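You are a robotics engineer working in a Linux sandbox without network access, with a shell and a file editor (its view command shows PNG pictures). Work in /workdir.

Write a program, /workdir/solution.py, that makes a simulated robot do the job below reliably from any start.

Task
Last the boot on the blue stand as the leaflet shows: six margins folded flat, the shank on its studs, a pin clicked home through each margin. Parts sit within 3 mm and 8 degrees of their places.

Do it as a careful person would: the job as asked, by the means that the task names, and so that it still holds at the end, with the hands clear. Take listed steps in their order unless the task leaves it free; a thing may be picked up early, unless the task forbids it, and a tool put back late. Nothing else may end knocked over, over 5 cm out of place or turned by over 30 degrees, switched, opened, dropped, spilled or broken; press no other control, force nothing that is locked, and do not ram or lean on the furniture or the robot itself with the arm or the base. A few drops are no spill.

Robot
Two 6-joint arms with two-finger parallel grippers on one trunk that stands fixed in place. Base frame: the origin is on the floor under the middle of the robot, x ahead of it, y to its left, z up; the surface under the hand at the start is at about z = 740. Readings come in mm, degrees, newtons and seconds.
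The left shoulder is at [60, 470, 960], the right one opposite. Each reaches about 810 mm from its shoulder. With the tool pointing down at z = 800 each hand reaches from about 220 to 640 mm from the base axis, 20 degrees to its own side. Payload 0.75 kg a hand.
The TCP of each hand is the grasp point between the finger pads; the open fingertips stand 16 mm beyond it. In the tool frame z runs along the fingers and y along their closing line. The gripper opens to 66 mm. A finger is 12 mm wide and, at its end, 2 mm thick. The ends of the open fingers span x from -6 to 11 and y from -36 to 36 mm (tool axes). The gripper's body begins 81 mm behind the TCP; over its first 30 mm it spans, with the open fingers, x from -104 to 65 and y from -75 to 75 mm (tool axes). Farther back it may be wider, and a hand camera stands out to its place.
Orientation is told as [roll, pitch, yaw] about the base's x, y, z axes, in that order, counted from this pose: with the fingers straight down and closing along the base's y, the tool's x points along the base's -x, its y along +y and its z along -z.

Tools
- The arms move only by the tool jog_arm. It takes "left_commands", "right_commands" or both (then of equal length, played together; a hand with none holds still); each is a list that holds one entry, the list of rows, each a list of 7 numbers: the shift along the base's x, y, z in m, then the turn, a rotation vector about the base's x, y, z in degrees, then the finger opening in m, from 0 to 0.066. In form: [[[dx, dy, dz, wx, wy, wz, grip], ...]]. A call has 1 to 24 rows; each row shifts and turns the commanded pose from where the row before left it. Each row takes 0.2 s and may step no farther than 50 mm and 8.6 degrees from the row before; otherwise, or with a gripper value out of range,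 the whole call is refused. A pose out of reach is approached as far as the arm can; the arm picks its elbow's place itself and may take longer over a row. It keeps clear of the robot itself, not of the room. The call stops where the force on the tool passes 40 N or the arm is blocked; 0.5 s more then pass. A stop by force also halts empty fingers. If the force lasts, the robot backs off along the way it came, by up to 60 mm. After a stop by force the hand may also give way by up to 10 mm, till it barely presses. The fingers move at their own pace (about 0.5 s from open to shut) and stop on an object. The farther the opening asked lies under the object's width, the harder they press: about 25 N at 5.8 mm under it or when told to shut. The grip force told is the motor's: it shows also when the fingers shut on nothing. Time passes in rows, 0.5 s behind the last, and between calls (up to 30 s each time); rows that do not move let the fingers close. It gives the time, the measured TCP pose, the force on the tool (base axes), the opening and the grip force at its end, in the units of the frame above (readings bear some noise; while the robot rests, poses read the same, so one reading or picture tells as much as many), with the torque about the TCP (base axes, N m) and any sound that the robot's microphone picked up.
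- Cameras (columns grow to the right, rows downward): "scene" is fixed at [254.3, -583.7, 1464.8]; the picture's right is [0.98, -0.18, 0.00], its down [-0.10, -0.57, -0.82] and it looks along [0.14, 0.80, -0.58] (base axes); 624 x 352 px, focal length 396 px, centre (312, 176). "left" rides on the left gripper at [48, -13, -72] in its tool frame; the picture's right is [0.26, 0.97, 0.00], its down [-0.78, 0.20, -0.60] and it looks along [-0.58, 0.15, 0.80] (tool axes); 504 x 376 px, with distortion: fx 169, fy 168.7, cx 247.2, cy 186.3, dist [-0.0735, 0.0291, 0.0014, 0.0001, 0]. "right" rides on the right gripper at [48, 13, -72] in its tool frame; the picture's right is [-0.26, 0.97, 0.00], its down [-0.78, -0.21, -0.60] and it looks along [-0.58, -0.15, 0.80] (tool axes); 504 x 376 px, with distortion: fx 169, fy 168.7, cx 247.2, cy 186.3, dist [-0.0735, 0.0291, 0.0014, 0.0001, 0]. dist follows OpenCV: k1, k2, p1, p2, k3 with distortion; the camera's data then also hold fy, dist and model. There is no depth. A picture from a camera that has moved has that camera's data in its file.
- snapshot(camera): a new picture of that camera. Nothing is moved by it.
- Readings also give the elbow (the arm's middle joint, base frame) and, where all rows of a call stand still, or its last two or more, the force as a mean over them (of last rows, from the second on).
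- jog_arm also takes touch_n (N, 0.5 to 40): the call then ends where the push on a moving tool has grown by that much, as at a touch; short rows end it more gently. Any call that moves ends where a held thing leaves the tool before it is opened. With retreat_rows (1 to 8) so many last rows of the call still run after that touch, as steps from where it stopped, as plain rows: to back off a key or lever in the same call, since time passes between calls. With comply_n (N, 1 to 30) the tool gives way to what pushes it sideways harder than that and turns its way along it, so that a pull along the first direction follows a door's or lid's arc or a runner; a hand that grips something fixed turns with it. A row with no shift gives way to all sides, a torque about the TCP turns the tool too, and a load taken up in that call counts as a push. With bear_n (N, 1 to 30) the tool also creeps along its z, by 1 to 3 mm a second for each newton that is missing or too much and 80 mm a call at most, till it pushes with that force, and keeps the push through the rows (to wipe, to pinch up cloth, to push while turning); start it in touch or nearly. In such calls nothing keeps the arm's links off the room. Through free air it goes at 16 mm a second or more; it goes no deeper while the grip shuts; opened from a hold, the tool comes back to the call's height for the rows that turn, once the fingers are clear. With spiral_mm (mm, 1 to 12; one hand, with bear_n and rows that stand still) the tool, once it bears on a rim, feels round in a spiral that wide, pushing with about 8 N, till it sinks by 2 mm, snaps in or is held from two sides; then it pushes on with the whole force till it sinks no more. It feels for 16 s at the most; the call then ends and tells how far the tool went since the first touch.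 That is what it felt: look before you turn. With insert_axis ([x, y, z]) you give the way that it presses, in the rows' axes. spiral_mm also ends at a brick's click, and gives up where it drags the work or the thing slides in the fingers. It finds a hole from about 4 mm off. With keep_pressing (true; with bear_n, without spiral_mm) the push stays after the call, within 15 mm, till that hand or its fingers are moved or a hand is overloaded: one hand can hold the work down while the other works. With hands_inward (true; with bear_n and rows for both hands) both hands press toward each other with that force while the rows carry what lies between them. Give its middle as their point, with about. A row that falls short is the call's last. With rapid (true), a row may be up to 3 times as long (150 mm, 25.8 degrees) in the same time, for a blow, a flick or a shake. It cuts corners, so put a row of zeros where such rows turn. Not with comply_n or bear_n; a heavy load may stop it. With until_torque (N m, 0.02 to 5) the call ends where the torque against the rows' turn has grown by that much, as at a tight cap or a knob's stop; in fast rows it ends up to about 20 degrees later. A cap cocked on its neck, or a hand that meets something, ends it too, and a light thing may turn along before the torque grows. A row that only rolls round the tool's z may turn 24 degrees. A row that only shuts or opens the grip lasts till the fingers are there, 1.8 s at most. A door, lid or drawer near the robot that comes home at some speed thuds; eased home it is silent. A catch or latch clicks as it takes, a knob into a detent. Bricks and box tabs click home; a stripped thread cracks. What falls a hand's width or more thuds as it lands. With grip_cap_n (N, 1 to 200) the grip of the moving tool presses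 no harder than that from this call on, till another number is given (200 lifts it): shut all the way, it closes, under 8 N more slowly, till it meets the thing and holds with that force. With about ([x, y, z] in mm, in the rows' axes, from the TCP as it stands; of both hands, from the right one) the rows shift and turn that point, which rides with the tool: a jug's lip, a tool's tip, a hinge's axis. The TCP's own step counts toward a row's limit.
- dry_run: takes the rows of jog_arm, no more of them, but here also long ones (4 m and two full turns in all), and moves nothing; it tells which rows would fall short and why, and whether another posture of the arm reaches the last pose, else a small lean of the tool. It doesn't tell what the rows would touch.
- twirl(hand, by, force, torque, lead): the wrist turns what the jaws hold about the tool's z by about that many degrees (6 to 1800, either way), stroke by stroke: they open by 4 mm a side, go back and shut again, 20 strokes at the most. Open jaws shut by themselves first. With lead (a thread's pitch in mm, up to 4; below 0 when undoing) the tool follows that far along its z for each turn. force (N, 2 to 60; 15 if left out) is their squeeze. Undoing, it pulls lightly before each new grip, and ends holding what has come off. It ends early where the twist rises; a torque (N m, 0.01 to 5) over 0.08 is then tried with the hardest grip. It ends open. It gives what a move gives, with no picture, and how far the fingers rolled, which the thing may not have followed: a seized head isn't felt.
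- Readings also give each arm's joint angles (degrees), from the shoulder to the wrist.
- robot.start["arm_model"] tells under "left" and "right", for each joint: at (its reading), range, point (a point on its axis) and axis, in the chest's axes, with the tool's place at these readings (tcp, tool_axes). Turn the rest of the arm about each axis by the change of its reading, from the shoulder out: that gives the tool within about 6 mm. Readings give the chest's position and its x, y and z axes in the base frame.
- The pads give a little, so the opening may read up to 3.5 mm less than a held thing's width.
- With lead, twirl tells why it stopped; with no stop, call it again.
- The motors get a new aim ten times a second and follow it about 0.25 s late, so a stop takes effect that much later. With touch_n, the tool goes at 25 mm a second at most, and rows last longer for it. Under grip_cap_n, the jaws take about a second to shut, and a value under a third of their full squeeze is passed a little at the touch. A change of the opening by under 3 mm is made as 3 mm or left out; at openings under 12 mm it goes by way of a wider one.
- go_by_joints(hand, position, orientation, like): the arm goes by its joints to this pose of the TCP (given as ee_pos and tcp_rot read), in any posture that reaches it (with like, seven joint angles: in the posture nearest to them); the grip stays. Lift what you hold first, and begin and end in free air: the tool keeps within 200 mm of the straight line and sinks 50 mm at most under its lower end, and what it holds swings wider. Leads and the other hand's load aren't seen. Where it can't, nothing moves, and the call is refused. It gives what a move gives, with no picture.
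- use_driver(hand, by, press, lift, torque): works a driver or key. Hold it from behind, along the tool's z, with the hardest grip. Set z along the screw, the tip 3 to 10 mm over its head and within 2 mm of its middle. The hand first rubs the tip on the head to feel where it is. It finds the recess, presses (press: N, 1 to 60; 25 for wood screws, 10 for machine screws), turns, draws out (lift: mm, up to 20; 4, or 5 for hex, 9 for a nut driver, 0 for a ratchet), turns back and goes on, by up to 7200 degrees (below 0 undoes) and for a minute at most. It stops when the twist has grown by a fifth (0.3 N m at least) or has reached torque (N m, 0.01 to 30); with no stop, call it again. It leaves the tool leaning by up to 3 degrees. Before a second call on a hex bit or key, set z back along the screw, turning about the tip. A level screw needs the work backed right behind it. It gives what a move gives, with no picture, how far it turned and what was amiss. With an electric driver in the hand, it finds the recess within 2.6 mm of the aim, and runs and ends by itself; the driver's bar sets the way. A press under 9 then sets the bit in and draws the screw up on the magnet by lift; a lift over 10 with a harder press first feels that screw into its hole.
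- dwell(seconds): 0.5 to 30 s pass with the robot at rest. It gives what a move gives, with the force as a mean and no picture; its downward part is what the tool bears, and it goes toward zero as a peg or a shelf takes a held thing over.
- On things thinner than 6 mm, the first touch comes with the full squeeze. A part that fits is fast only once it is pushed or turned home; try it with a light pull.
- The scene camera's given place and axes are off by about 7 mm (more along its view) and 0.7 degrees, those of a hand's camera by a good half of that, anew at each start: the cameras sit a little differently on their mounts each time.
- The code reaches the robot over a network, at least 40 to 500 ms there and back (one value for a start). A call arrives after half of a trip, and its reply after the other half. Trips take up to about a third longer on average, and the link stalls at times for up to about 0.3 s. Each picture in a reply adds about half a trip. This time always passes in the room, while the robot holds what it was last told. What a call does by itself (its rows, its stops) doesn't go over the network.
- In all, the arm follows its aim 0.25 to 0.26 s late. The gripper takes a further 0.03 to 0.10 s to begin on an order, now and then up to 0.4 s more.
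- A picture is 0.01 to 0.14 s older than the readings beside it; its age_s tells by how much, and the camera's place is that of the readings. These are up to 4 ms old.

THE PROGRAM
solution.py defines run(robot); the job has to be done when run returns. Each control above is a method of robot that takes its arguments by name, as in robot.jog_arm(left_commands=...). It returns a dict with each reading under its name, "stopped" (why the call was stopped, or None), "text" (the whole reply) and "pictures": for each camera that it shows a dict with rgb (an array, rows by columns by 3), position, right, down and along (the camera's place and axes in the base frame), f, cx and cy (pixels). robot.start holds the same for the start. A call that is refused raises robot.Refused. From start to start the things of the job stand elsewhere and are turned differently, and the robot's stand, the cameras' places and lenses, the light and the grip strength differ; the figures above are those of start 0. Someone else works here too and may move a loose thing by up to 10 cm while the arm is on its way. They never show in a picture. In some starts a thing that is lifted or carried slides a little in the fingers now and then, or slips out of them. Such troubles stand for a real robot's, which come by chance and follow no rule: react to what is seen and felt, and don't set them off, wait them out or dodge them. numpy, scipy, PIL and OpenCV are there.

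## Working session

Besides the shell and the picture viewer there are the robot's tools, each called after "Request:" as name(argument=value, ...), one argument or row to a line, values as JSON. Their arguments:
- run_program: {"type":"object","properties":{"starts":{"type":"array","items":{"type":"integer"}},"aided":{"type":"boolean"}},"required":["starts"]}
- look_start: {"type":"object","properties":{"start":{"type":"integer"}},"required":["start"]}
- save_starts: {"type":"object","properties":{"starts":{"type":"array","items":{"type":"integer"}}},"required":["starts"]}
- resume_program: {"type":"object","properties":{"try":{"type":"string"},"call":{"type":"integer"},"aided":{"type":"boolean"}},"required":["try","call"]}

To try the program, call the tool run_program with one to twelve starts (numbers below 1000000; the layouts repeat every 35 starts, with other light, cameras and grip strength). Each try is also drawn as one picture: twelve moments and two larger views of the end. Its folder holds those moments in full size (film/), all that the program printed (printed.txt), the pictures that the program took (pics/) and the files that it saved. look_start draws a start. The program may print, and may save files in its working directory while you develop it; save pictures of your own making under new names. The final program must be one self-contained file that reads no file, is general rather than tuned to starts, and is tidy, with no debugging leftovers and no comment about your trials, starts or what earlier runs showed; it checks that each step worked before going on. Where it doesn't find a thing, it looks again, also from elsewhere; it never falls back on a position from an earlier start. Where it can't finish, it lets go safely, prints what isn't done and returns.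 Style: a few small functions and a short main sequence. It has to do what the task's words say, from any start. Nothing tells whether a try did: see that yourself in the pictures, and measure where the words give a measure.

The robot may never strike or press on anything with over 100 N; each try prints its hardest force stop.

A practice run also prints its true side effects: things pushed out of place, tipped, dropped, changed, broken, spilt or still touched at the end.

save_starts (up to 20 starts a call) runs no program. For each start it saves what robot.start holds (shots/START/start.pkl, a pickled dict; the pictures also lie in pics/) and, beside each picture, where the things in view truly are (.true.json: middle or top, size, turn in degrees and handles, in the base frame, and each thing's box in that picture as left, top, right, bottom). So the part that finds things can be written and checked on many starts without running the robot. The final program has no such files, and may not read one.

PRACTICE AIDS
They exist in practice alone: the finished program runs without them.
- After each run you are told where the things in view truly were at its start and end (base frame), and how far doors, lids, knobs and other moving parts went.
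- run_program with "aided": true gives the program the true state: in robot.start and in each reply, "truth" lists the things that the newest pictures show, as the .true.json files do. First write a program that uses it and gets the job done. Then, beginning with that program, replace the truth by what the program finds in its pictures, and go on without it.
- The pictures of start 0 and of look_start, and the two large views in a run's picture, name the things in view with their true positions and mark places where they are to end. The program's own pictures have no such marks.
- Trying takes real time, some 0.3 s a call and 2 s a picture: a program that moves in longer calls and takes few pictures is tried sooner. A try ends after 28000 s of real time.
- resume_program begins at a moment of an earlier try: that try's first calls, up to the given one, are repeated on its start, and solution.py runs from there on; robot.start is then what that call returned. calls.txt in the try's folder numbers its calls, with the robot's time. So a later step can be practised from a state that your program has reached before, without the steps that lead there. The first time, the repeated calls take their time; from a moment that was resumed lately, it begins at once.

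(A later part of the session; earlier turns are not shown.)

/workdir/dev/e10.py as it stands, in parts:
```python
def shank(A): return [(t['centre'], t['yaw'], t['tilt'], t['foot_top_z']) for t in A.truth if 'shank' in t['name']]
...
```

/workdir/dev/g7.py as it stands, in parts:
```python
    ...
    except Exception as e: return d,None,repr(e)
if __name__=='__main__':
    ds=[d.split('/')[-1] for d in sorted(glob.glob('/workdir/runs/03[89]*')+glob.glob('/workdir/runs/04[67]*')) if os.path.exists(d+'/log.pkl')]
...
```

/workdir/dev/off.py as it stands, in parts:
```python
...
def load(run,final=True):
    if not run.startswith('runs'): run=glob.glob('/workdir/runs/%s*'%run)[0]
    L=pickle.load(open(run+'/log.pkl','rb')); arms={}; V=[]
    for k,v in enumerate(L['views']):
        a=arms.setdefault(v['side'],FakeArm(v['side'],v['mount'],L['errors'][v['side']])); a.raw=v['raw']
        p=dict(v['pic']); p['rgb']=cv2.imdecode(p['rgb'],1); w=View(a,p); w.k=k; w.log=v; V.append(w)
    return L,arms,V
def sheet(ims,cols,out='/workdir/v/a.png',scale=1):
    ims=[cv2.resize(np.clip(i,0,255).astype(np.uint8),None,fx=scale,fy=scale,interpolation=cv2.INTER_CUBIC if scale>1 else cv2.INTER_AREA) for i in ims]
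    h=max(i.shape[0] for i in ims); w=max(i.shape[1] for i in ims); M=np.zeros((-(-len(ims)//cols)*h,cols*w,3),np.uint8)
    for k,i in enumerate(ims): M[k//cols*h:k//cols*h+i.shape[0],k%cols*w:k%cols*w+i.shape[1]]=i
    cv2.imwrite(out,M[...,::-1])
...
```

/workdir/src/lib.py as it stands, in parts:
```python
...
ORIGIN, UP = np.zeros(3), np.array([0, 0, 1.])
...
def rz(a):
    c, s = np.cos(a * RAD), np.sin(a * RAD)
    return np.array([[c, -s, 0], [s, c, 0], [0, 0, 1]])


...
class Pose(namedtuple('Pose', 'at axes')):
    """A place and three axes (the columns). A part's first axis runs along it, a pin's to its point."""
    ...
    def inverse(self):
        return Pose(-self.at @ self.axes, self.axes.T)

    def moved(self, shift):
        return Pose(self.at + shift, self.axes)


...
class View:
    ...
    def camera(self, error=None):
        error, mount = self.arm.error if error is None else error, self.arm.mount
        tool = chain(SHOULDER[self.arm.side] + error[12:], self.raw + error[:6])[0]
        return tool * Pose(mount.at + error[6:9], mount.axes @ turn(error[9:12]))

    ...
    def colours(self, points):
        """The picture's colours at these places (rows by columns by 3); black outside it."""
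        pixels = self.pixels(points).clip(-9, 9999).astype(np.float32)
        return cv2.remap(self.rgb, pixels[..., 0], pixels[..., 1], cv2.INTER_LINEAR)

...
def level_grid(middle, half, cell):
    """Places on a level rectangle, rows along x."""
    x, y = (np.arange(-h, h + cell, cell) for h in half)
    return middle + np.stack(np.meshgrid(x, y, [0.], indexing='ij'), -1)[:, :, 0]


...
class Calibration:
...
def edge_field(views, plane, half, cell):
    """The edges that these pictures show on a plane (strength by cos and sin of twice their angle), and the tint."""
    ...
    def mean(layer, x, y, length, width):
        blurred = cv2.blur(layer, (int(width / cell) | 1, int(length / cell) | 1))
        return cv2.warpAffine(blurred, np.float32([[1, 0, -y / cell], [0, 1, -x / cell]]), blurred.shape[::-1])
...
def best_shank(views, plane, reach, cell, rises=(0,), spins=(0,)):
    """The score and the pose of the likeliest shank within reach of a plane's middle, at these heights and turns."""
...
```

```bash
cd /workdir && cat src/p3_see.py; cat src/t2.py src/t8.py src/t9.py src/t10.py src/dbg.py; cat dev/h9.py; ls -la /tmp/shank.pkl; ls runs | tail -20
```

```text
# ---------------------------------------------------------------- seeing

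SIGHT = np.array([-0.26, 0, 0.966])      # the middle of the camera's free view past the fingers, tool frame
# The insole's holes (near toe to heel, far toe to heel), the tack in its toe and its studs, told like the boot's boxes.
DOTS = np.array([[-29.1, -52.8, 0], [-23.8, 0.2, 0], [-19.7, 52.7, 0], [27.4, -52.9, 0], [24.1, 0.1, 0],
                 [20.5, 52.6, 0], [0.6, -91.4, -1], [0.23, -14.4, 3], [0.45, 52.6, 3]])


class View:
    """A hand camera's picture, scaled so that the table is a middle grey. Its place follows the arm's calibration."""

    def __init__(self, arm, picture):
        self.arm, self.raw, rgb = arm, arm.raw.copy(), np.asarray(picture['rgb'], np.float32)
        arm.greys.append(np.median(rgb[:len(rgb) // 2], (0, 1)))
        self.rgb = np.float32(rgb * 115 / np.median(arm.greys, 0).clip(1))
        self.lens = np.array([[picture['f'], 0, picture['cx'] - 0.5],
                              [0, picture.get('fy', picture['f']), picture['cy'] - 0.5], [0, 0, 1]])
        self.dist = np.array(picture.get('dist', np.zeros(5)), float)

    def camera(self, error=None):
        error, mount = self.arm.error if error is None else error, self.arm.mount
        tool = chain(SHOULDER[self.arm.side] + error[12:], self.raw + error[:6])[0]
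        return tool * Pose(mount.at + error[6:9], mount.axes @ turn(error[9:12]))

    def rays(self, pixels):
        """Directions in the camera's frame, scaled to a depth of 1."""
        seen = (np.reshape(pixels, (-1, 2)) - self.lens[:2, 2]) / np.diag(self.lens)[:2]
        flat = seen
        for _ in range(12):
            flat = flat + seen - self.distorted(flat)
        return np.c_[flat, np.ones(len(flat))]

    def distorted(self, flat):
        k1, k2, p1, p2, k3 = self.dist
        x, y = flat[..., 0], flat[..., 1]
        r = np.minimum(x * x + y * y, 4.5)
        gain = 1 + r * (k1 + r * (k2 + r * k3))
        return np.stack([x * gain + 2 * p1 * x * y + p2 * (r + 2 * x * x),
                         y * gain + p1 * (r + 2 * y * y) + 2 * p2 * x * y], -1)

    def flat(self, points):
        local = self.camera().inverse()(points)
        return local[..., :2] / np.maximum(local[..., 2:], 1e-3)

    def pixels(self, points):
        return self.distorted(self.flat(points)) * np.diag(self.lens)[:2] + self.lens[:2, 2]

    def colours(self, points):
        """The picture's colours at these places (rows by columns by 3); black outside it."""
        pixels = self.pixels(points).clip(-9, 9999).astype(np.float32)
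        return cv2.remap(self.rgb, pixels[..., 0], pixels[..., 1], cv2.INTER_LINEAR)

    def on_level(self, rays, height):
        camera = self.camera()
        rays = rays @ camera.axes.T
        return camera.at + rays * ((height - camera.at[2]) / np.minimum(rays[:, 2:], -1e-3))


def level_grid(middle, half, cell):
    """Places on a level rectangle, rows along x."""
    x, y = (np.arange(-h, h + cell, cell) for h in half)
    return middle + np.stack(np.meshgrid(x, y, [0.], indexing='ij'), -1)[:, :, 0]


def dark_dots(view):
    """Rays to the small dark dots on white ground."""
    grey = view.rgb.mean(2)
    ground = cv2.morphologyEx(grey, cv2.MORPH_CLOSE, cv2.getStructuringElement(cv2.MORPH_ELLIPSE, (9, 9)))
    darkest = (grey == cv2.erode(grey, np.ones((5, 5)))) & (grey < 0.86 * ground) & (ground > 120)
    found = []
    for row, column in np.argwhere(darkest[7:-7, 7:-7]):
        patch = grey[row:row + 15, column:column + 15]
        shade = 0.4 * patch[7, 7] + 0.6 * ground[row + 7, column + 7] - patch
        labels, _ = ndimage.label(shade > 0, np.ones((3, 3)))
        dot = labels == labels[7, 7]
        if dot.sum() == dot[1:-1, 1:-1].sum():
            found.append(np.add(ndimage.center_of_mass(shade * dot), [row, column])[::-1])
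    return view.rays(found)


# A red patch: the ray to its middle, its solid angle, its outline at a depth of 1 and, for the half of a patch,
# the solid angle of the whole.
Blob = namedtuple('Blob', 'view ray size outline whole')


def redness(colours):
    red, green, blue = np.moveaxis(colours, -1, 0)
    return np.minimum(red - green, red - 2 * green + blue)


def red_contours(view):
    """The contours of the red patches that lie wholly in the picture, in pixels."""
    chroma = redness(view.rgb)
    labels, _ = ndimage.label(ndimage.binary_dilation(cv2.blur(chroma / (view.rgb[..., 0] + 20), (2, 2)) > 0.3))
    for k, box in enumerate(ndimage.find_objects(labels), 1):
        if any(s.start < 2 or s.stop > n - 2 or s.stop - s.start > 130 for s, n in zip(box, labels.shape)):
            continue
        box = tuple(slice(s.start - 2, s.stop + 2) for s in box)
        patch = chroma[box] * ndimage.binary_dilation(labels[box] == k)
        cover = patch / np.maximum(cv2.dilate(patch, np.ones((5, 5))), 0.3 * patch.max() + 1)
        mask = cv2.resize(cover, None, fx=6, fy=6, interpolation=cv2.INTER_LINEAR) > 0.5
        for contour in cv2.findContours(mask.astype(np.uint8), cv2.RETR_EXTERNAL, cv2.CHAIN_APPROX_SIMPLE)[0]:
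            if cv2.contourArea(contour) > max(36 * 4, mask.sum() / 4):
                yield np.float32((contour[:, 0] + 0.5) / 6 - 0.5 + [box[1].start, box[0].start])


def halves(contour):
    """The parts of a contour to either side of its narrowest neck."""
    x, y = (contour - contour.mean(0)).T
    swept = np.cumsum(np.roll(x, 1) * y - np.roll(y, 1) * x)
    cut_off = np.triu(np.abs(swept - swept[:, None] + np.outer(y, x) - np.outer(x, y)))
    worth = np.minimum(cut_off, abs(swept[-1]) - cut_off) / (norm(contour - contour[:, None]) ** 2 + 5)
    i, j = np.unravel_index(worth.argmax(), worth.shape)
    return [contour[i:j + 1], np.r_[contour[j:], contour[:i + 1]]] if worth[i, j] > 0.5 else []


def blob_in(view, contour, whole=np.inf):
    outline = view.rays(cv2.convexHull(contour))[:, :2]
    m = cv2.moments((outline * 100).astype(np.float32))
    ray = np.r_[np.array([m['m10'], m['m01']]) / max(m['m00'], 1e-9) / 100, 1]
    return Blob(view, ray, m['m00'] / 1e4 / norm(ray) ** 3, outline, whole)


def red_blobs(view):
    """The red patches that may be a pin's head. Pins that touch show as one patch, so the halves of each count too."""
    found = []
    for contour in red_contours(view):
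        whole = blob_in(view, contour)
        parts = [blob_in(view, half, whole.size) for half in halves(contour)]
        found += [whole] + [part for part in parts if pin_sized(part, view.on_level(part.ray[None], TABLE + 8)[0])]
    return found


def pin_sized(blob, point):
    """Whether a patch fits a pin's head at this place; a half does only if the whole is too big for one."""
    scale = norm(point - blob.view.camera().at) ** 2
    return 70 < blob.size * scale < 380 < blob.whole * scale


def triangulate(views):
    """The places of the pins that two or more of these pictures agree on, the surest first."""
    blobs = [blob for view in views for blob in red_blobs(view)]
    eyes = np.array([blob.view.camera().at for blob in blobs])
    rays = np.array([unit(blob.view.camera().axes @ blob.ray) for blob in blobs])

    def meeting(ids):
        across = np.eye(3) - rays[ids, :, None] * rays[ids, None]
        return np.linalg.solve(across.sum(0) + 1e-9 * np.eye(3), np.einsum('nij,nj->i', across, eyes[ids]))

    def witnesses(point):
        miss = norm(np.cross(point - eyes, rays)) / (3 + 0.012 * norm(point - eyes))
        return [(k, miss[k]) for k in np.flatnonzero(miss < 1) if pin_sized(blobs[k], point)]
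    options = []
    for i, j in combinations(range(len(blobs)), 2):
        if blobs[i].view is not blobs[j].view and rays[i] @ rays[j] < 0.99:
            point = meeting([i, j])
            if -8 < point[2] - TABLE < 40 or 0 < point[2] - SOLE < 25:
                seen = witnesses(point)
                options.append((sum(1.5 - miss for _, miss in seen) - abs(point[2] - TABLE - 6) / 400, [k for k, _ in seen]))
    pins, used = [], set()
    for _, ids in sorted(options, reverse=True):
        if len({blobs[k].view for k in ids}) >= 2 and not used & set(ids):
            used |= set(ids)
            point = meeting(ids)
            if all(norm(point - other) > 14 for other in pins):
                pins.append(point)
    return pins


def viewpoint(arm, room, target, far, prefer, margin=20.):
    """The cost and the pose of a clear place for the tool that shows the target from about that far."""
    distance, best = room.obstacles(but=target), (np.inf, None)
    for heading, tilt, farther in product(range(-180, 180, 20), range(-30, 61, 10), (1, 1.4, 2)):
        tool = placed(arm.mount.at + far * farther * SIGHT, target, attitude(heading, tilt))
        cost = prefer(tool) + 8 * (farther - 1)
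        if cost < best[0]:
            line = np.linspace(target, tool(arm.mount.at), 16)[3:]
            cost += strain(arm, tool, distance, 66, margin) + 3 * np.maximum(0, 1 - distance(line) / 12).sum()
            best = min(best, (cost, tool), key=lambda option: option[0])
    return best


def look(arm, room, target, far, prefer, margin=20.):
    _, tool = cheapest([viewpoint(arm, room, target, far, prefer, margin)], 'the %s camera gets no view' % arm.side)
    arm.opening = 66.
    travel(arm, room, tool)
    return arm.snap()


def held_like(heading, tilt):
    return lambda tool: (norm(rotvec(tool.axes @ attitude(heading, tilt).T)) / 14) ** 2


def from_above(target, earlier):
    """Prefer steep views that differ from the earlier ones."""
    sights = np.array([unit(target - view.camera().at) for view in earlier]).reshape(-1, 3)

    def prefer(tool):
        sight = tool.axes @ SIGHT
        return 12 * (1 + sight[2]) + 25 * (np.maximum(0, 0.7 - norm(sights - sight)) ** 2).sum()
    return prefer


def traced(name, show):
    f = globals()[name]
    @functools.wraps(f)
    def g(*a, **k):
        try: r = f(*a, **k)
        except Trouble as e:
            if not hasattr(e, 'told'): note('  TROUBLE in', name, e)
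            e.told = 1; raise
        t = show(r, *a, **k)
        if t is not None: note(name, t)
        return r
    globals()[name] = g; return g
def ps(p): return '%s y%.0f e%.0f' % (p.at.round(1), bearing(p.axes[:, 0]), np.arcsin(np.clip(p.axes[2, 0], -1, 1)) / RAD)
def truth(word, at):
    T = [t for t in STATE['truth'] or [] if word in t['name']]
    if not T: return ''
    t = min(T, key=lambda t: norm(t['centre'] - at)); return 'TRUE %s y%s t%s' % (t['centre'], t['yaw'], t['tilt'])
def att(t): return 'h%.0f t%.0f' % (bearing(np.cross(t.axes[:, 1], UP)), np.arcsin(np.clip(-t.axes[2, 0], -1, 1)) / RAD)
def vk(): return 'v%d' % (len(LOG['views']) - 1)
traced('calibrate', lambda r, room: '%s %s boot %s' % (room.left.error, room.right.error, ps(room.boot)))
traced('survey', lambda r, room, views: '%s shank %s block %s pins %s' % (vk(), ps(room.shank), room.block and ps(room.block), np.array(room.pins).round().tolist()))
traced('fold', lambda r, room, k: None if r else '%d NOT LOW' % k)
traced('covered', lambda r, room, v, k: None if r else '%d NOT COVERED' % k)
traced('fold_side', lambda r, room, m: '%s %s' % (vk(), [t['now'] for t in STATE['truth'] or [] if 'now' in t]))
traced('fit_pin', lambda r, blobs, at: None if r[1] < 0.7 else 'miss %.2f %s' % (r[1], ps(r[0])))
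_bs = best_shank
def best_shank(views, *a, **k):
    r = _bs(views, *a, **k); note('  best_shank', len(views), '%.2f' % r[0], ps(r[1])); return r
_sh = shaft
def shaft(v, p): r = _sh(v, p); STATE.setdefault('sh', []).append(round(float(r), 2)); return r
def pop(k): return STATE.pop(k, None)
traced('locate_pin', lambda r, room, at: '%s %s shaft %s %s' % (vk(), ps(r), pop('sh'), truth('lasting pin', r.at)))
traced('locate_shank', lambda r, room, s: '%s %s %s' % (vk(), ps(r), truth('shank', r.at)))
traced('spot_pin', lambda r, v, p, ax: '%s by %s %s' % (vk(), ((r.at - p.at) @ p.axes).round(1), '' if not v.arm.held else 'at %s %s' % (r(np.array([6., 0, 0])).round(1), truth('lasting pin', r.at))))
traced('spot_shank', lambda r, v, p, ax: '%s by %s' % (vk(), ((r.at - p.at) @ p.axes).round(1)))
PIN = PIN._replace(spot=spot_pin); SHANK = SHANK._replace(spot=spot_shank, locate=locate_shank)
traced('take', lambda r, arm, room, kind, part, tool: 'NOT HELD %s %s' % (arm.side, att(tool)) if not r else '%s %s w%.1f held %s a%.0f %s' % (arm.side, att(tool), arm.width, arm.held.at.round(1), lean(arm.held), truth(kind.name.replace('pin', 'lasting pin'), arm.tool.at)))
traced('lay_down', lambda r, arm, room: '%s %s %s' % (arm.side, att(arm.tool), ps(r)))
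traced('cheapest', lambda r, o, t: None if r[0] < 12 else 'cost %.1f (%s)' % (r[0], t))
traced('stud_shows', lambda r, v, at: 'v%d %s' % (v.k, r))
traced('shank_sinks', lambda r, arm, p, z: '%s %.1f at %s' % (r, arm.tool(p)[2] - z, (arm.tool(p) - ROOM[0].boot(SEAT))[:2].round(1)))
_press, _touch = Arm.press, Arm.touch
def press(s, force, point, ahead=0.5, aside=ORIGIN): _press(s, force, point, ahead, aside); STATE.setdefault('pr', []).append((round(float(-force[2])), s.tool(point)[2]))
def touch(s, point, force=6.):
    pop('pr'); r = _touch(s, point, force); note('  touch', s.side, [round(float(z), 1) for _, z in pop('pr')]); return r
Arm.press, Arm.touch = press, touch
_ps = pin_sinks
def pin_sinks(arm, p, z):
    pop('pr'); h = ROOM[0].boot(DOTS[next_hole(ROOM[0])]); a = arm.tool(p) - h; r = _ps(arm, p, z); note('  depth', round(float(arm.tool(arm.held(PIN.ends[1]))[2] - z), 1))
    note('pin_sinks', r, att(arm.tool), 'from', a[:2].round(1), 'to', (arm.tool(p) - h)[:2].round(1), ' '.join('%d:%.1f' % (f, y - z) for f, y in pop('pr'))); return r
traced('rake', lambda r, room, pin: str(pin.round()))
for n in ('set_pin', 'gather', 'set_shank', 'look_round', 'free_hands'): traced(n, lambda *a, **k: None)
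ROOM = []
_room = Room.__init__
def room_init(s, robot): _room(s, robot); ROOM.append(s)
Room.__init__ = room_init
_tri = triangulate
def triangulate(views):
    r = _tri(views)
    if len(ROOM[0].pinned) == 6: note('final', np.array([ROOM[0].boot.inverse()(p) for p in r if p[2] > 900]).round(1).tolist())
    return r
_run = run
def main(robot):
    _run(robot); room = ROOM[0]; LOG['boot'] = tuple(room.boot)
    note('DONE' if len(room.pinned) == 6 else 'NOT DONE')
run = guard(main)
traced('hold_block', lambda r, arm, room, pin: '%s %s lever %.2f at %s F %s' % (arm.side, att(arm.tool), leverage(room, arm.tool(TIP), pin), arm.tool(TIP).round(1), STATE['force']))
traced('pull_out', lambda r, arm, room, pin: '%s open %.0f %s' % (ps(r), arm.opening, ' '.join('%d:%.1f' % (-f, y - pin.at[2]) for f, y in pop('pr') or [])))
traced('shift_block', lambda r, room, way: '%s tip %s' % (att(room.right.tool), room.right.tool(TIP).round(1)))


_push = push_straight
def push_straight(arm, point, axis, force):
    _push(arm, point, axis, force); STATE.setdefault('pu', []).append((force, arm.tool(point), STATE['force'][2]))
_click_in = click_in
def click_in(arm, point, axis, least, floor=-np.inf):
    pop('pu'); a = arm.tool(point) - axis; r = _click_in(arm, point, axis, least, floor); h = ROOM[0].boot(DOTS[next_hole(ROOM[0])]); t = ''
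    if not arm.held or not r:
        rep = arm.robot.r.snapshot(camera='left'); T = [t for t in rep.get('truth') or [] if 'lasting pin' in t['name'] and norm(t['centre'][:2] - h[:2]) < 14]
        t = T and 'TRUE z%s t%s' % (T[0]['centre'][2], T[0]['tilt'])
    note('click_in', 'grip' if arm.held else 'tip', r, 'CLICK' if arm.clicked else 'SILENT', t, 'from', a.round(1), ' '.join('%d:%.1f,%.1f,%.1f' % (f, *(p - axis)) for f, p, _ in pop('pu')))
    return r
traced('caught', lambda r, arm: '%s at %s' % (r, (arm.tool(arm.held.at) - ROOM[0].boot(SEAT)).round(1)))
traced('boot_in', lambda r, v, m: '%.2f %s' % (r[0], ps(r[1])))


# resume harness: restore the calibration and go on with the pins
_ch2 = cheapest
def cheapest(o, t):
    r = _ch2(o, t)
    if 'behind' in t: note('plan sweep %.1f' % r[0], r[1].side, att(r[2]), r[2](TIP).round(), r[3].round())
    return r
_sweep = sweep
def sweep(room, pin):
    _sweep(room, pin); note('swept from', pin.round())
def restored(robot, start, pinned):
    S = pickle.load(open('/workdir/runs/%s/state.pkl' % start, 'rb')); pics = {}
    for side in ('left', 'right'): r = robot.r.snapshot(camera=side); pics.update(r['pictures'])
    robot.start = dict(robot.start, pictures=pics); room = Room(robot)
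    for a, e, g, m in zip(room.arms, S['errors'], S['greys'], S['mounts']): a.error, a.greys, a.mount = e, list(g), Pose(*m)
    room.boot, room.block = Pose(*S['boot']), Pose(*S['block']); room.shank = room.block; room.folded = room.seated = True; room.pinned = list(pinned)
    return room
def finish(room):
    try:
        look_round(room)
        while len(room.pinned) < 6: persist(set_pin, room, attempts=12)
        inspect(room)
    except Trouble as e: note('STOPPED', e)
    free_hands(room); LOG['boot'] = tuple(room.boot); note('DONE' if len(room.pinned) == 6 else 'NOT DONE')
run = guard(lambda robot: finish(restored(robot, '052_start1057', [3, 4, 5, 0, 1])))


# stress harness: make awkward heaps of pins first, then do the job
def shove(room, pin, pull):
    global sweep_options
    keep = sweep_options
    def options(room, pin):
        ev, floor, way = room.obstacles(), np.r_[pin[:2], TABLE + 3], unit(pull)
        d = room.obstacles(but=pin)
        for arm, h, t in product(room.arms, range(-180, 180, 20), range(-35, 46, 20)):
            ax = attitude(h, t); start = placed(corner(Pose(ORIGIN, ax)), floor - 28 * way, ax); push = pull + 15 * way
            yield max(strain(arm, start.moved(s), ev, 7) for s in (ORIGIN, HOVER / 2, HOVER + push / 2)) + strain(arm, start.moved(push - 6 * way), d, 7) + (t / 20) ** 2, arm, start, push
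    sweep_options = options
    try: sweep(room, pin); return True
    except Trouble: return False
    finally: sweep_options = keep
def mess(room):
    used = []
    def free(): return [p for p in room.pins if p[2] < 749 and beyond_reach(room, p) < 60 and not any(norm(p - u) < 25 for u in used)]
    def clear(a, pull): return room.obstacles(but=a)(np.r_[a[:2], TABLE + 9] + np.linspace(-30 * unit(pull), pull - 16 * unit(pull), 15)).min() > 8
    for n in range(2):
        pairs = sorted(((norm(a - b), i, j) for i, a in enumerate(free()) for j, b in enumerate(free()) if i != j and 30 < norm(a - b) < 170 and clear(a, (b - a) * [1, 1, 0] - 8 * unit(b - a))))
        F = free()
        for _, i, j in pairs[:3]:
            a, b = F[i], F[j]
            if shove(room, a, (b - a) * [1, 1, 0] * (1 - 13 / norm(b - a))): used += [a, b]; note('MESS pair', a.round(), b.round()); break
        look_round(room)
    for a in free()[:3]:
        d = room.obstacles(but=a); rays = [(L, k) for k in range(0, 360, 15) for L in range(20, 130, 2) if d(np.r_[a[:2], TABLE + 5.9][None] + L * rz(k)[:, 0])[0] < 5.5 and not any(norm(a + L * rz(k)[:, 0] - p) < 25 for p in room.pins if p is not a)]
        if rays:
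            L, k = min(rays)
            if shove(room, a, (L - 2) * rz(k)[:, 0]): note('MESS wall', a.round(), L, k)
    look_round(room)
    T = {tuple(t['centre']): t['yaw'] for v in LOG['views'][-13:] for t in v['truth'] or [] if 'lasting pin' in t['name']}; note('MESS truth', vk(), T)
_prepare = prepare
def prepare(room): _prepare(room); mess(room)
# ---- development harness (not part of the final program)
import pickle, time, signal, traceback, functools
np.set_printoptions(precision=2, suppress=True, linewidth=190)
LOG = dict(views=[], moves=[], notes=[], start=None)
STATE = dict(truth=None, clock=0., calls=0, t0=time.time(), arms={})
def note(*a): print('[%d %.0fs]' % (STATE['calls'], STATE['clock']), *a)
class Spy:
    def __init__(s, robot): s.r = robot; s.start = robot.start; s.Refused = robot.Refused
    def jog_arm(s, **kw):
        r = s.r.jog_arm(**kw); STATE['calls'] += 1; STATE['clock'] = r['clock']; side = list(kw)[0].split('_')[0]
        extra = [k for k in r['text'].split('\n') if k.split(':')[0].split('_')[0].split(' ')[0] not in ('clock', 'left', 'right', 'chest', 'stops') or 'short' in k]
        if extra: note('TEXT', str(extra)[:260])
        STATE['force'] = r[side + '_wrist_force']; STATE['reply'] = r
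        return r
    def snapshot(s, camera):
        r = s.r.snapshot(camera=camera); STATE['calls'] += 1; STATE['truth'] = r.get('truth'); STATE['pic'] = r['pictures'][camera]; return r
_read, _snap, _init = Arm.read, Arm.snap, Arm.__init__
def init(s, robot, side): _init(s, robot, side); STATE['arms'][side] = s
def read(s, r):
    _read(s, r)
    if hasattr(s, 'aim'): LOG['moves'].append(dict(side=s.side, call=STATE['calls'], aim=s.aim.copy(), raw=s.raw.copy(), error=s.error.copy(), force=np.array(r[s.side + '_wrist_force']), torque=np.array(r[s.side + '_wrist_torque']), width=s.width, opening=s.opening, way=s.way.copy()))
def snap(s):
    v = _snap(s); import sys; v.k = len(LOG['views']); f = sys._getframe(1)
    pic = dict(STATE['pic']); pic['rgb'] = cv2.imencode('.png', np.ascontiguousarray(pic['rgb']))[1]
    LOG['views'].append(dict(side=s.side, call=STATE['calls'], raw=s.raw.copy(), error=s.error.copy(), mount=tuple(s.mount), pic=pic, truth=STATE['truth'], width=s.width, by=f.f_code.co_name + '<' + f.f_back.f_code.co_name))
    return v
Arm.read, Arm.snap, Arm.__init__ = read, snap, init
def guard(main):
    def run(robot):
        def bang(*a): raise KeyboardInterrupt('watchdog')
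        signal.signal(signal.SIGALRM, bang); signal.alarm(3000)
        LOG['start'] = robot.start.get('truth')
        try: main(Spy(robot))
        except BaseException: print(traceback.format_exc())
        note('END real %.0f s, cpu %.0f s, %d pictures' % (time.time() - STATE['t0'], time.process_time(), len(LOG['views'])))
        LOG['errors'] = {k: a.error for k, a in STATE['arms'].items()}
        pickle.dump(LOG, open('log.pkl', 'wb')); print(' ' * 1900)
    return run
# collect pictures of the shank with its true place in the calibrated frame
from off import *
import os
out=[]
for run in sorted(glob.glob('/workdir/runs/0[2-5]*')):
    if not os.path.exists(run+'/log.pkl'): continue
    try: L,arms,V=load(run.split('/')[-1])
    except Exception: continue
    if 'boot' not in L or not L['start']: continue
    boot=Pose(*L['boot']); M=[t['centre'] for t in L['start'] if 'near waist' in t['name']]
    if not M: continue
    seat=np.array([M[0][0]+33.7,M[0][1]+19.7,0])
    for v in V:
        T=[t for t in v.log['truth'] or [] if 'shank' in t['name']]
        if not T or v.log['side']!='left': continue
        c=np.array(T[0]['centre'],float); by=v.log['by']
        if by.startswith('look_at_hold') and c[2]>920 and T[0]['tilt']<8 or 'boot_views' in by and c[2]>915:
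            p=boot(np.r_[(c-seat)[:2]+SEAT[:2],c[2]-SOLE-1]); P=Pose(p,boot.axes@rz(90+(T[0]['yaw']%180-90)))
            w=View.__new__(View); w.__dict__.update(v.__dict__); w.rgb=np.float16(v.rgb); w.log=dict(by=by,truth=T,run=run[-14:],pins=sum(abs(t['centre'][2]-923)<3 for t in v.log['truth'] if 'lasting pin' in t['name']))
            if by.startswith('look_at_hold') or run[-3:]<'999' and run.split('/')[-1][:3]>='046': out.append((w,tuple(P)))
print(len(out),sum(w.log['by'].startswith('look_at') for w,_ in out)); pickle.dump(out,open('/tmp/shank.pkl','wb'))
-rw-r--r-- 1 agent agent 543240228 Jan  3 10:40 /tmp/shank.pkl
051_start1065
051_start1066
051_start1067
051_start1068
051_start1069
051_start1070
051_start1071
051_start1072
051_start1073
051_start1074
052_start1057
052_start1074
053_start1074
054_start1057
055_start1063
055_start1066
055_start1070
055_start1071
055_start1072
055_start1073
```

```bash
cd /workdir/dev && cat off.py ribs.py h8.py; grep -n "shank\|caught\|TROUBLE" ../runs/055_start1066/printed.txt | head -80
```

```text
# offline helpers: rebuild views from a try's log
import sys,pickle,glob; sys.path.insert(0,'/workdir/src')
from lib import *
import lib
np.set_printoptions(precision=2, suppress=True, linewidth=190)
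class FakeArm:
    def __init__(s,side,mount,error): s.side,s.mount,s.error=side,Pose(*mount),np.r_[error,np.zeros(15-len(error))]; s.raw=np.zeros(6); s.greys=[]
def load(run,final=True):
    if not run.startswith('runs'): run=glob.glob('/workdir/runs/%s*'%run)[0]
    L=pickle.load(open(run+'/log.pkl','rb')); arms={}; V=[]
    for k,v in enumerate(L['views']):
        a=arms.setdefault(v['side'],FakeArm(v['side'],v['mount'],L['errors'][v['side']])); a.raw=v['raw']
        p=dict(v['pic']); p['rgb']=cv2.imdecode(p['rgb'],1); w=View(a,p); w.k=k; w.log=v; V.append(w)
    return L,arms,V
def sheet(ims,cols,out='/workdir/v/a.png',scale=1):
    ims=[cv2.resize(np.clip(i,0,255).astype(np.uint8),None,fx=scale,fy=scale,interpolation=cv2.INTER_CUBIC if scale>1 else cv2.INTER_AREA) for i in ims]
    h=max(i.shape[0] for i in ims); w=max(i.shape[1] for i in ims); M=np.zeros((-(-len(ims)//cols)*h,cols*w,3),np.uint8)
    for k,i in enumerate(ims): M[k//cols*h:k//cols*h+i.shape[0],k%cols*w:k%cols*w+i.shape[1]]=i
    cv2.imwrite(out,M[...,::-1])
def tag(v,t=None):
    im=v.rgb.clip(0,255).astype(np.uint8); cv2.putText(im,str(v.k if t is None else t),(4,22),0,.7,(255,255,0),2); return im
# the middle one of the three last sole pictures of each try, cropped
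import json,glob,os,sys,cv2,numpy as np
ims=[]
for run in [r for p in sys.argv[1:] for r in sorted(glob.glob('/workdir/runs/%s*'%p))]:
    for f in sorted(glob.glob(run+'/pics/*left.json'),key=lambda f:-int(os.path.basename(f).split('_')[0])):
        j=json.load(open(f)); im=cv2.imread(f[:-5]+'.png'); c=im[110:250,170:340].astype(int)
        if 1030<j['position'][2]<1070 and j['right'][1]>0.75 and (c.min(2)>150).mean()>0.08 and ((c[...,2]-c[...,1])>50).mean()>0.01:
            im=cv2.resize(im[65:175,150:360],None,fx=1.5,fy=1.5,interpolation=cv2.INTER_CUBIC)
            cv2.putText(im,run[-4:]+' '+os.path.basename(f)[:-10],(2,14),0,.5,(0,255,255),1); ims.append(im); break
    else: print('none',run)
while len(ims)%4: ims.append(0*ims[0])
cv2.imwrite('/workdir/v/b.png',np.vstack([np.hstack(ims[i:i+4]) for i in range(0,len(ims),4)]))
from off import *
for run in sys.argv[1:]:
    L,arms,V=load(run); print('==',run); last=None
    for v in V:
        T=[t for t in v.log['truth'] or [] if 'shank' in t['name']]
        if T:
            s=(tuple(T[0]['centre']),T[0]['yaw'],T[0]['tilt'])
            if s!=last: print(v.k,v.log['call'],v.log['by'],s); last=s
    print([(m['call'],round(m['width'],1)) for a,m in zip(L['moves'],L['moves'][1:]) if m['side']==a['side']=='left' and m['opening']==0==a['opening'] and abs(m['width']-a['width'])>0.25 and a['width']>3])
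3:[56 132s]   best_shank 10 1.07 [483.4   3.6 762. ] y-93 e0
4:[56 132s]   best_shank 10 0.59 [ 427.6 -191.7  742. ] y-99 e0
5:[56 132s]   best_shank 10 0.56 [415.6 153.2 921. ] y-153 e0
6:[56 132s] survey v26 shank [483.4   3.6 762. ] y-93 e0 block [486.8   4.7 762. ] y-92 e0 pins [[340.0, -142.0, 746.0], [430.0, -137.0, 746.0], [298.0, -35.0, 746.0], [307.0, -1.0, 746.0], [403.0, -91.0, 747.0], [263.0, 180.0, 748.0]]
10:[93 227s]   best_shank 13 0.88 [483.4   3.6 762. ] y-93 e0
11:[93 227s]   best_shank 13 0.61 [316.  172.5 742. ] y-3 e0
12:[93 227s]   best_shank 13 0.57 [417.9 168.4 921. ] y-159 e0
13:[93 227s] survey v39 shank [483.4   3.6 762. ] y-93 e0 block [486.2   4.1 762. ] y-92 e0 pins [[430.0, -137.0, 746.0], [340.0, -142.0, 746.0], [403.0, -91.0, 747.0], [308.0, -1.0, 748.0], [301.0, -14.0, 746.0], [264.0, 179.0, 748.0]]
17:[132 324s]   best_shank 13 0.82 [483.4   3.6 762. ] y-93 e0
18:[132 324s]   best_shank 13 0.58 [316.1 174.5 742. ] y-3 e0
19:[132 324s]   best_shank 13 0.58 [417.2 185.4 921. ] y-153 e0
20:[132 324s] survey v52 shank [483.4   3.6 762. ] y-93 e0 block [486.9   4.1 762. ] y-92 e0 pins [[340.0, -142.0, 746.0], [422.0, -101.0, 746.0], [307.0, -1.0, 748.0], [301.0, -14.0, 746.0], [264.0, 179.0, 747.0], [405.0, -90.0, 749.0]]
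24:[146 365s]   TROUBLE in cheapest no hand gets behind the pin
25:[175 431s]   best_shank 13 0.89 [485.4   3.5 762. ] y-93 e0
26:[175 431s]   best_shank 13 0.61 [316.1 174.5 742. ] y-3 e0
27:[175 431s]   best_shank 13 0.53 [419.3 192.6 921. ] y-159 e0
28:[175 431s] survey v65 shank [485.4   3.5 762. ] y-93 e0 block [486.9   4.1 762. ] y-92 e0 pins [[422.0, -102.0, 746.0], [339.0, -237.0, 746.0], [301.0, -14.0, 744.0], [264.0, 179.0, 748.0], [405.0, -90.0, 749.0], [304.0, 2.0, 757.0]]
38:[247 585s]   best_shank 2 2.36 [484.4   3.5 762. ] y-91 e0
39:[247 585s]   best_shank 2 2.62 [484.4   3.5 763. ] y-92 e0
40:[247 585s] locate_shank v69 [484.4   3.5 763. ] y-92 e0 TRUE [478.0, 6.0, 762.0] y-91.0 t0
41:[251 600s]   best_shank 1 2.77 [484.5   6.  763. ] y-92 e0
42:[251 600s] spot_shank v70 by [-2.5 -0.   0. ]
44:[275 638s]   best_shank 1 1.63 [422.4 237.8 947.9] y90 e1
45:[275 638s] spot_shank v71 by [-4.  -0.5 -0. ]
47:[281 648s] shank_sinks False 7.4 at [-0.6  0.7]
49:[288 658s] shank_sinks False 7.2 at [ 0.2 -0.6]
51:[294 667s] shank_sinks False 7.3 at [1.1 1.6]
53:[303 679s] shank_sinks False 7.0 at [ 0.1 -3. ]
54:[306 682s]   best_shank 1 2.22 [421.6 242.3 931.7] y90 e1
55:[306 682s] spot_shank v72 by [ 4. -0.  0.]
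57:[314 693s] shank_sinks False 6.9 at [-0.3  4.2]
59:[323 706s] shank_sinks True 2.0 at [-2.1 -1.2]
60:[326 711s] caught False at [-4.4  2.9  1.9]
61:[328 714s]   TROUBLE in set_shank the shank has slipped
62:set_shank, attempt 1: the shank has slipped
65:[368 804s]   best_shank 13 0.78 [298.7  94.  762. ] y-99 e0
66:[368 804s]   best_shank 13 2.04 [301.   95.7 742. ] y-99 e0
67:[368 804s]   best_shank 13 0.61 [419.6 283.1 921. ] y-93 e0
68:[368 804s] survey v85 shank [301.   95.7 742. ] y-99 e0 block [485.5   4.8 762. ] y-92 e0 pins [[423.0, -102.0, 746.0], [406.0, -90.0, 748.0], [339.0, -237.0, 746.0], [308.0, -0.0, 746.0], [301.0, -14.0, 747.0], [264.0, 180.0, 748.0]]
69:[375 834s]   best_shank 2 2.72 [301.   95.7 744. ] y-99 e0
70:[375 834s]   best_shank 2 2.97 [300.9  95.2 745. ] y-99 e0
71:[375 834s] locate_shank v87 [300.9  95.2 745. ] y-99 e0 TRUE [294.0, 96.0, 742.0] y81.0 t180
72:[377 839s]   best_shank 1 2.53 [301.4  95.1 745. ] y-99 e0
73:[377 839s] spot_shank v88 by [0.  0.5 0. ]
76:[389 860s]   best_shank 1 2.05 [421.1 240.7 944.8] y-90 e0
77:[389 860s] spot_shank v89 by [-0.5  0.   0. ]
79:[394 869s] shank_sinks True 0.4 at [-0.1  0.5]
80:[397 874s] caught True at [ 0.4 -0.4  0.7]
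82:[418 913s]   best_shank 3 1.76 [421.9 241.6 919. ] y-90 e0
```

```bash
cd /workdir/dev && cat > h10.py <<'EOF'
from off import *
D=pickle.load(open('/tmp/shank.pkl','rb'))
for w,p in D: w.rgb=np.float32(w.rgb)
H=[(w,Pose(*p)) for w,p in D if w.log['by'].startswith('look_at')]
B=[(w,Pose(*p)) for w,p in D if not w.log['by'].startswith('look_at')]
def rect(w,P,rise=0,half=(60,14),cell=0.25): return w.colours(P.moved(rise*UP)(level_grid(ORIGIN,half,cell))).transpose(1,0,2)
if __name__=='__main__':
    import random; random.seed(1)
    S=random.sample(range(len(H)),27)
    ims=[]
    for k in S:
        w,P=H[k]; s,seen=best_shank([w],P,(9,4),0.5); im=rect(w,P).clip(0,255).astype(np.uint8).copy()
        cv2.putText(im,'%d %.2f %s'%(k,s,P.inverse()(seen.at)[:2].round(1)),(2,14),0,.5,(255,255,0),1); ims.append(im)
    sheet(ims,3)
EOF
python3 h10.py
```

```text
(no output)
```

View /workdir/v/a.png

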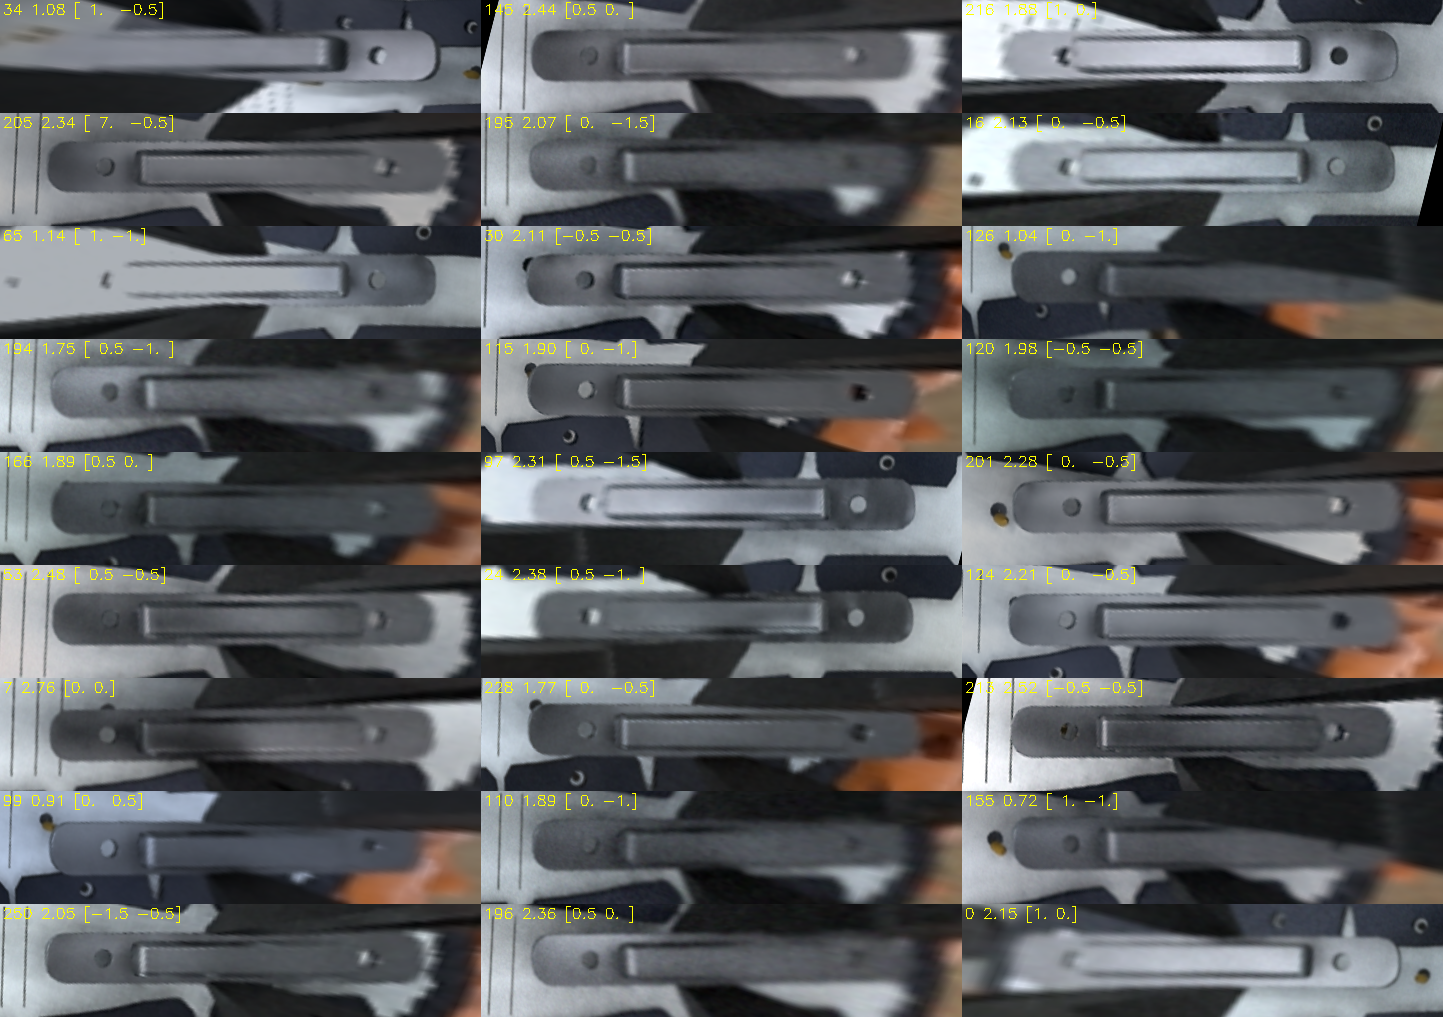

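```bash
cd /workdir/dev && cat > h11.py <<'EOF'
from h10 import *
def near(w,P): return P*Pose(ORIGIN,rz(180)) if P.inverse()(w.camera().at)[0]<0 else P
F=[edge_field([w],near(w,P),(60,14),0.5) for w,P in H]
m=np.mean([f[...,0] for f in F],0); 
G=[edge_field([w],P,(60,14),0.5) for w,P in B if w.log['truth'][0]['tilt']<20]
U=[edge_field([w],P,(60,14),0.5) for w,P in B if w.log['truth'][0]['tilt']>160]
print(len(G),len(U))
def show(a): a=a.T; return np.dstack([128+200*a,128+0*a,128-200*a])
sheet([show(m),show(np.mean([f[...,0] for f in G],0)),show(np.mean([f[...,0] for f in U],0))],1,scale=5)
xs=np.arange(-60,60.5,.5)
print(' '.join('%.1f:%.2f'%(x,v) for x,v in zip(xs,m[:,26:31].mean(1)) if x>20))
g=np.mean([f[...,0] for f in G],0)
print(' '.join('%.1f:%.2f'%(x,v) for x,v in zip(xs,g[:,26:31].mean(1)) if abs(x)>20 and abs(x)<50))
print(np.array([near(w,P).inverse()(w.camera().at) for w,P in H]).round()[::12])
EOF
python3 h11.py
```

```text
210 6
20.5:-0.17 21.0:-0.07 21.5:0.06 22.0:0.25 22.5:0.45 23.0:0.56 23.5:0.71 24.0:0.79 24.5:0.83 25.0:0.78 25.5:0.67 26.0:0.57 26.5:0.57 27.0:0.59 27.5:0.54 28.0:0.54 28.5:0.57 29.0:0.53 29.5:0.47 30.0:0.38 30.5:0.35 31.0:0.40 31.5:0.42 32.0:0.40 32.5:0.27 33.0:0.14 33.5:0.01 34.0:-0.03 34.5:0.04 35.0:0.15 35.5:0.28 36.0:0.24 36.5:0.08 37.0:-0.04 37.5:-0.06 38.0:-0.09 38.5:-0.07 39.0:-0.09 39.5:-0.07 40.0:-0.05 40.5:-0.05 41.0:-0.03 41.5:-0.01 42.0:-0.00 42.5:0.01 43.0:0.04 43.5:0.05 44.0:0.06 44.5:0.06 45.0:0.07 45.5:0.09 46.0:0.17 46.5:0.29 47.0:0.43 47.5:0.59 48.0:0.71 48.5:0.69 49.0:0.47 49.5:0.34 50.0:0.29 50.5:0.26 51.0:0.21 51.5:0.21 52.0:0.12 52.5:0.11 53.0:0.07 53.5:0.04 54.0:0.07 54.5:0.05 55.0:0.12 55.5:0.10 56.0:0.12 56.5:0.15 57.0:0.14 57.5:0.17 58.0:0.16 58.5:0.17 59.0:0.17 59.5:0.17 60.0:-0.39
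-49.5:0.15 -49.0:0.24 -48.5:0.40 -48.0:0.52 -47.5:0.55 -47.0:0.52 -46.5:0.41 -46.0:0.27 -45.5:0.14 -45.0:0.06 -44.5:0.01 -44.0:-0.03 -43.5:-0.04 -43.0:-0.05 -42.5:-0.06 -42.0:-0.06 -41.5:-0.05 -41.0:-0.04 -40.5:-0.03 -40.0:-0.02 -39.5:-0.01 -39.0:0.01 -38.5:0.03 -38.0:0.08 -37.5:0.17 -37.0:0.28 -36.5:0.37 -36.0:0.39 -35.5:0.36 -35.0:0.31 -34.5:0.21 -34.0:0.10 -33.5:-0.06 -33.0:-0.15 -32.5:-0.07 -32.0:0.14 -31.5:0.36 -31.0:0.46 -30.5:0.44 -30.0:0.27 -29.5:0.06 -29.0:0.04 -28.5:0.15 -28.0:0.27 -27.5:0.24 -27.0:0.16 -26.5:0.18 -26.0:0.15 -25.5:-0.03 -25.0:-0.21 -24.5:-0.29 -24.0:-0.32 -23.5:-0.33 -23.0:-0.34 -22.5:-0.36 -22.0:-0.39 -21.5:-0.42 -21.0:-0.44 -20.5:-0.46 20.5:-0.49 21.0:-0.49 21.5:-0.46 22.0:-0.41 22.5:-0.35 23.0:-0.28 23.5:-0.22 24.0:-0.10 24.5:-0.05 25.0:0.11 25.5:0.33 26.0:0.48 26.5:0.50 27.0:0.42 27.5:0.41 28.0:0.34 28.5:0.19 29.0:0.10 29.5:0.07 30.0:0.11 30.5:0.20 31.0:0.35 31.5:0.39 32.0:0.27 32.5:0.11 33.0:0.00 33.5:-0.12 34.0:-0.12 34.5:-0.01 35.0:0.19 35.5:0.39 36.0:0.46 36.5:0.38 37.0:0.22 37.5:0.12 38.0:0.07 38.5:0.06 39.0:0.06 39.5:0.04 40.0:-0.00 40.5:-0.04 41.0:-0.05 41.5:-0.04 42.0:-0.01 42.5:0.01 43.0:0.02 43.5:0.05 44.0:0.03 44.5:0.02 45.0:0.01 45.5:0.01 46.0:0.05 46.5:0.14 47.0:0.32 47.5:0.53 48.0:0.67 48.5:0.67 49.0:0.54 49.5:0.36
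[[86. 10. 65.]
 [83. 12. 57.]
 [57. 13. 78.]
 [63. 16. 78.]
 [80. 12. 62.]
 [27. 15. 95.]
 [79.  7. 64.]
 [69. 11. 66.]
 [64. 15. 82.]
 [73. 14. 56.]
 [86. 12. 58.]
 [71. 13. 59.]
 [66. 12. 63.]
 [74. 18. 55.]
 [78. 11. 67.]
 [79. 13. 60.]
 [74. 13. 56.]
 [72. 11. 66.]
 [73. 13. 61.]
 [71. 18. 72.]
 [72. 10. 69.]
 [61. 14. 71.]]
```

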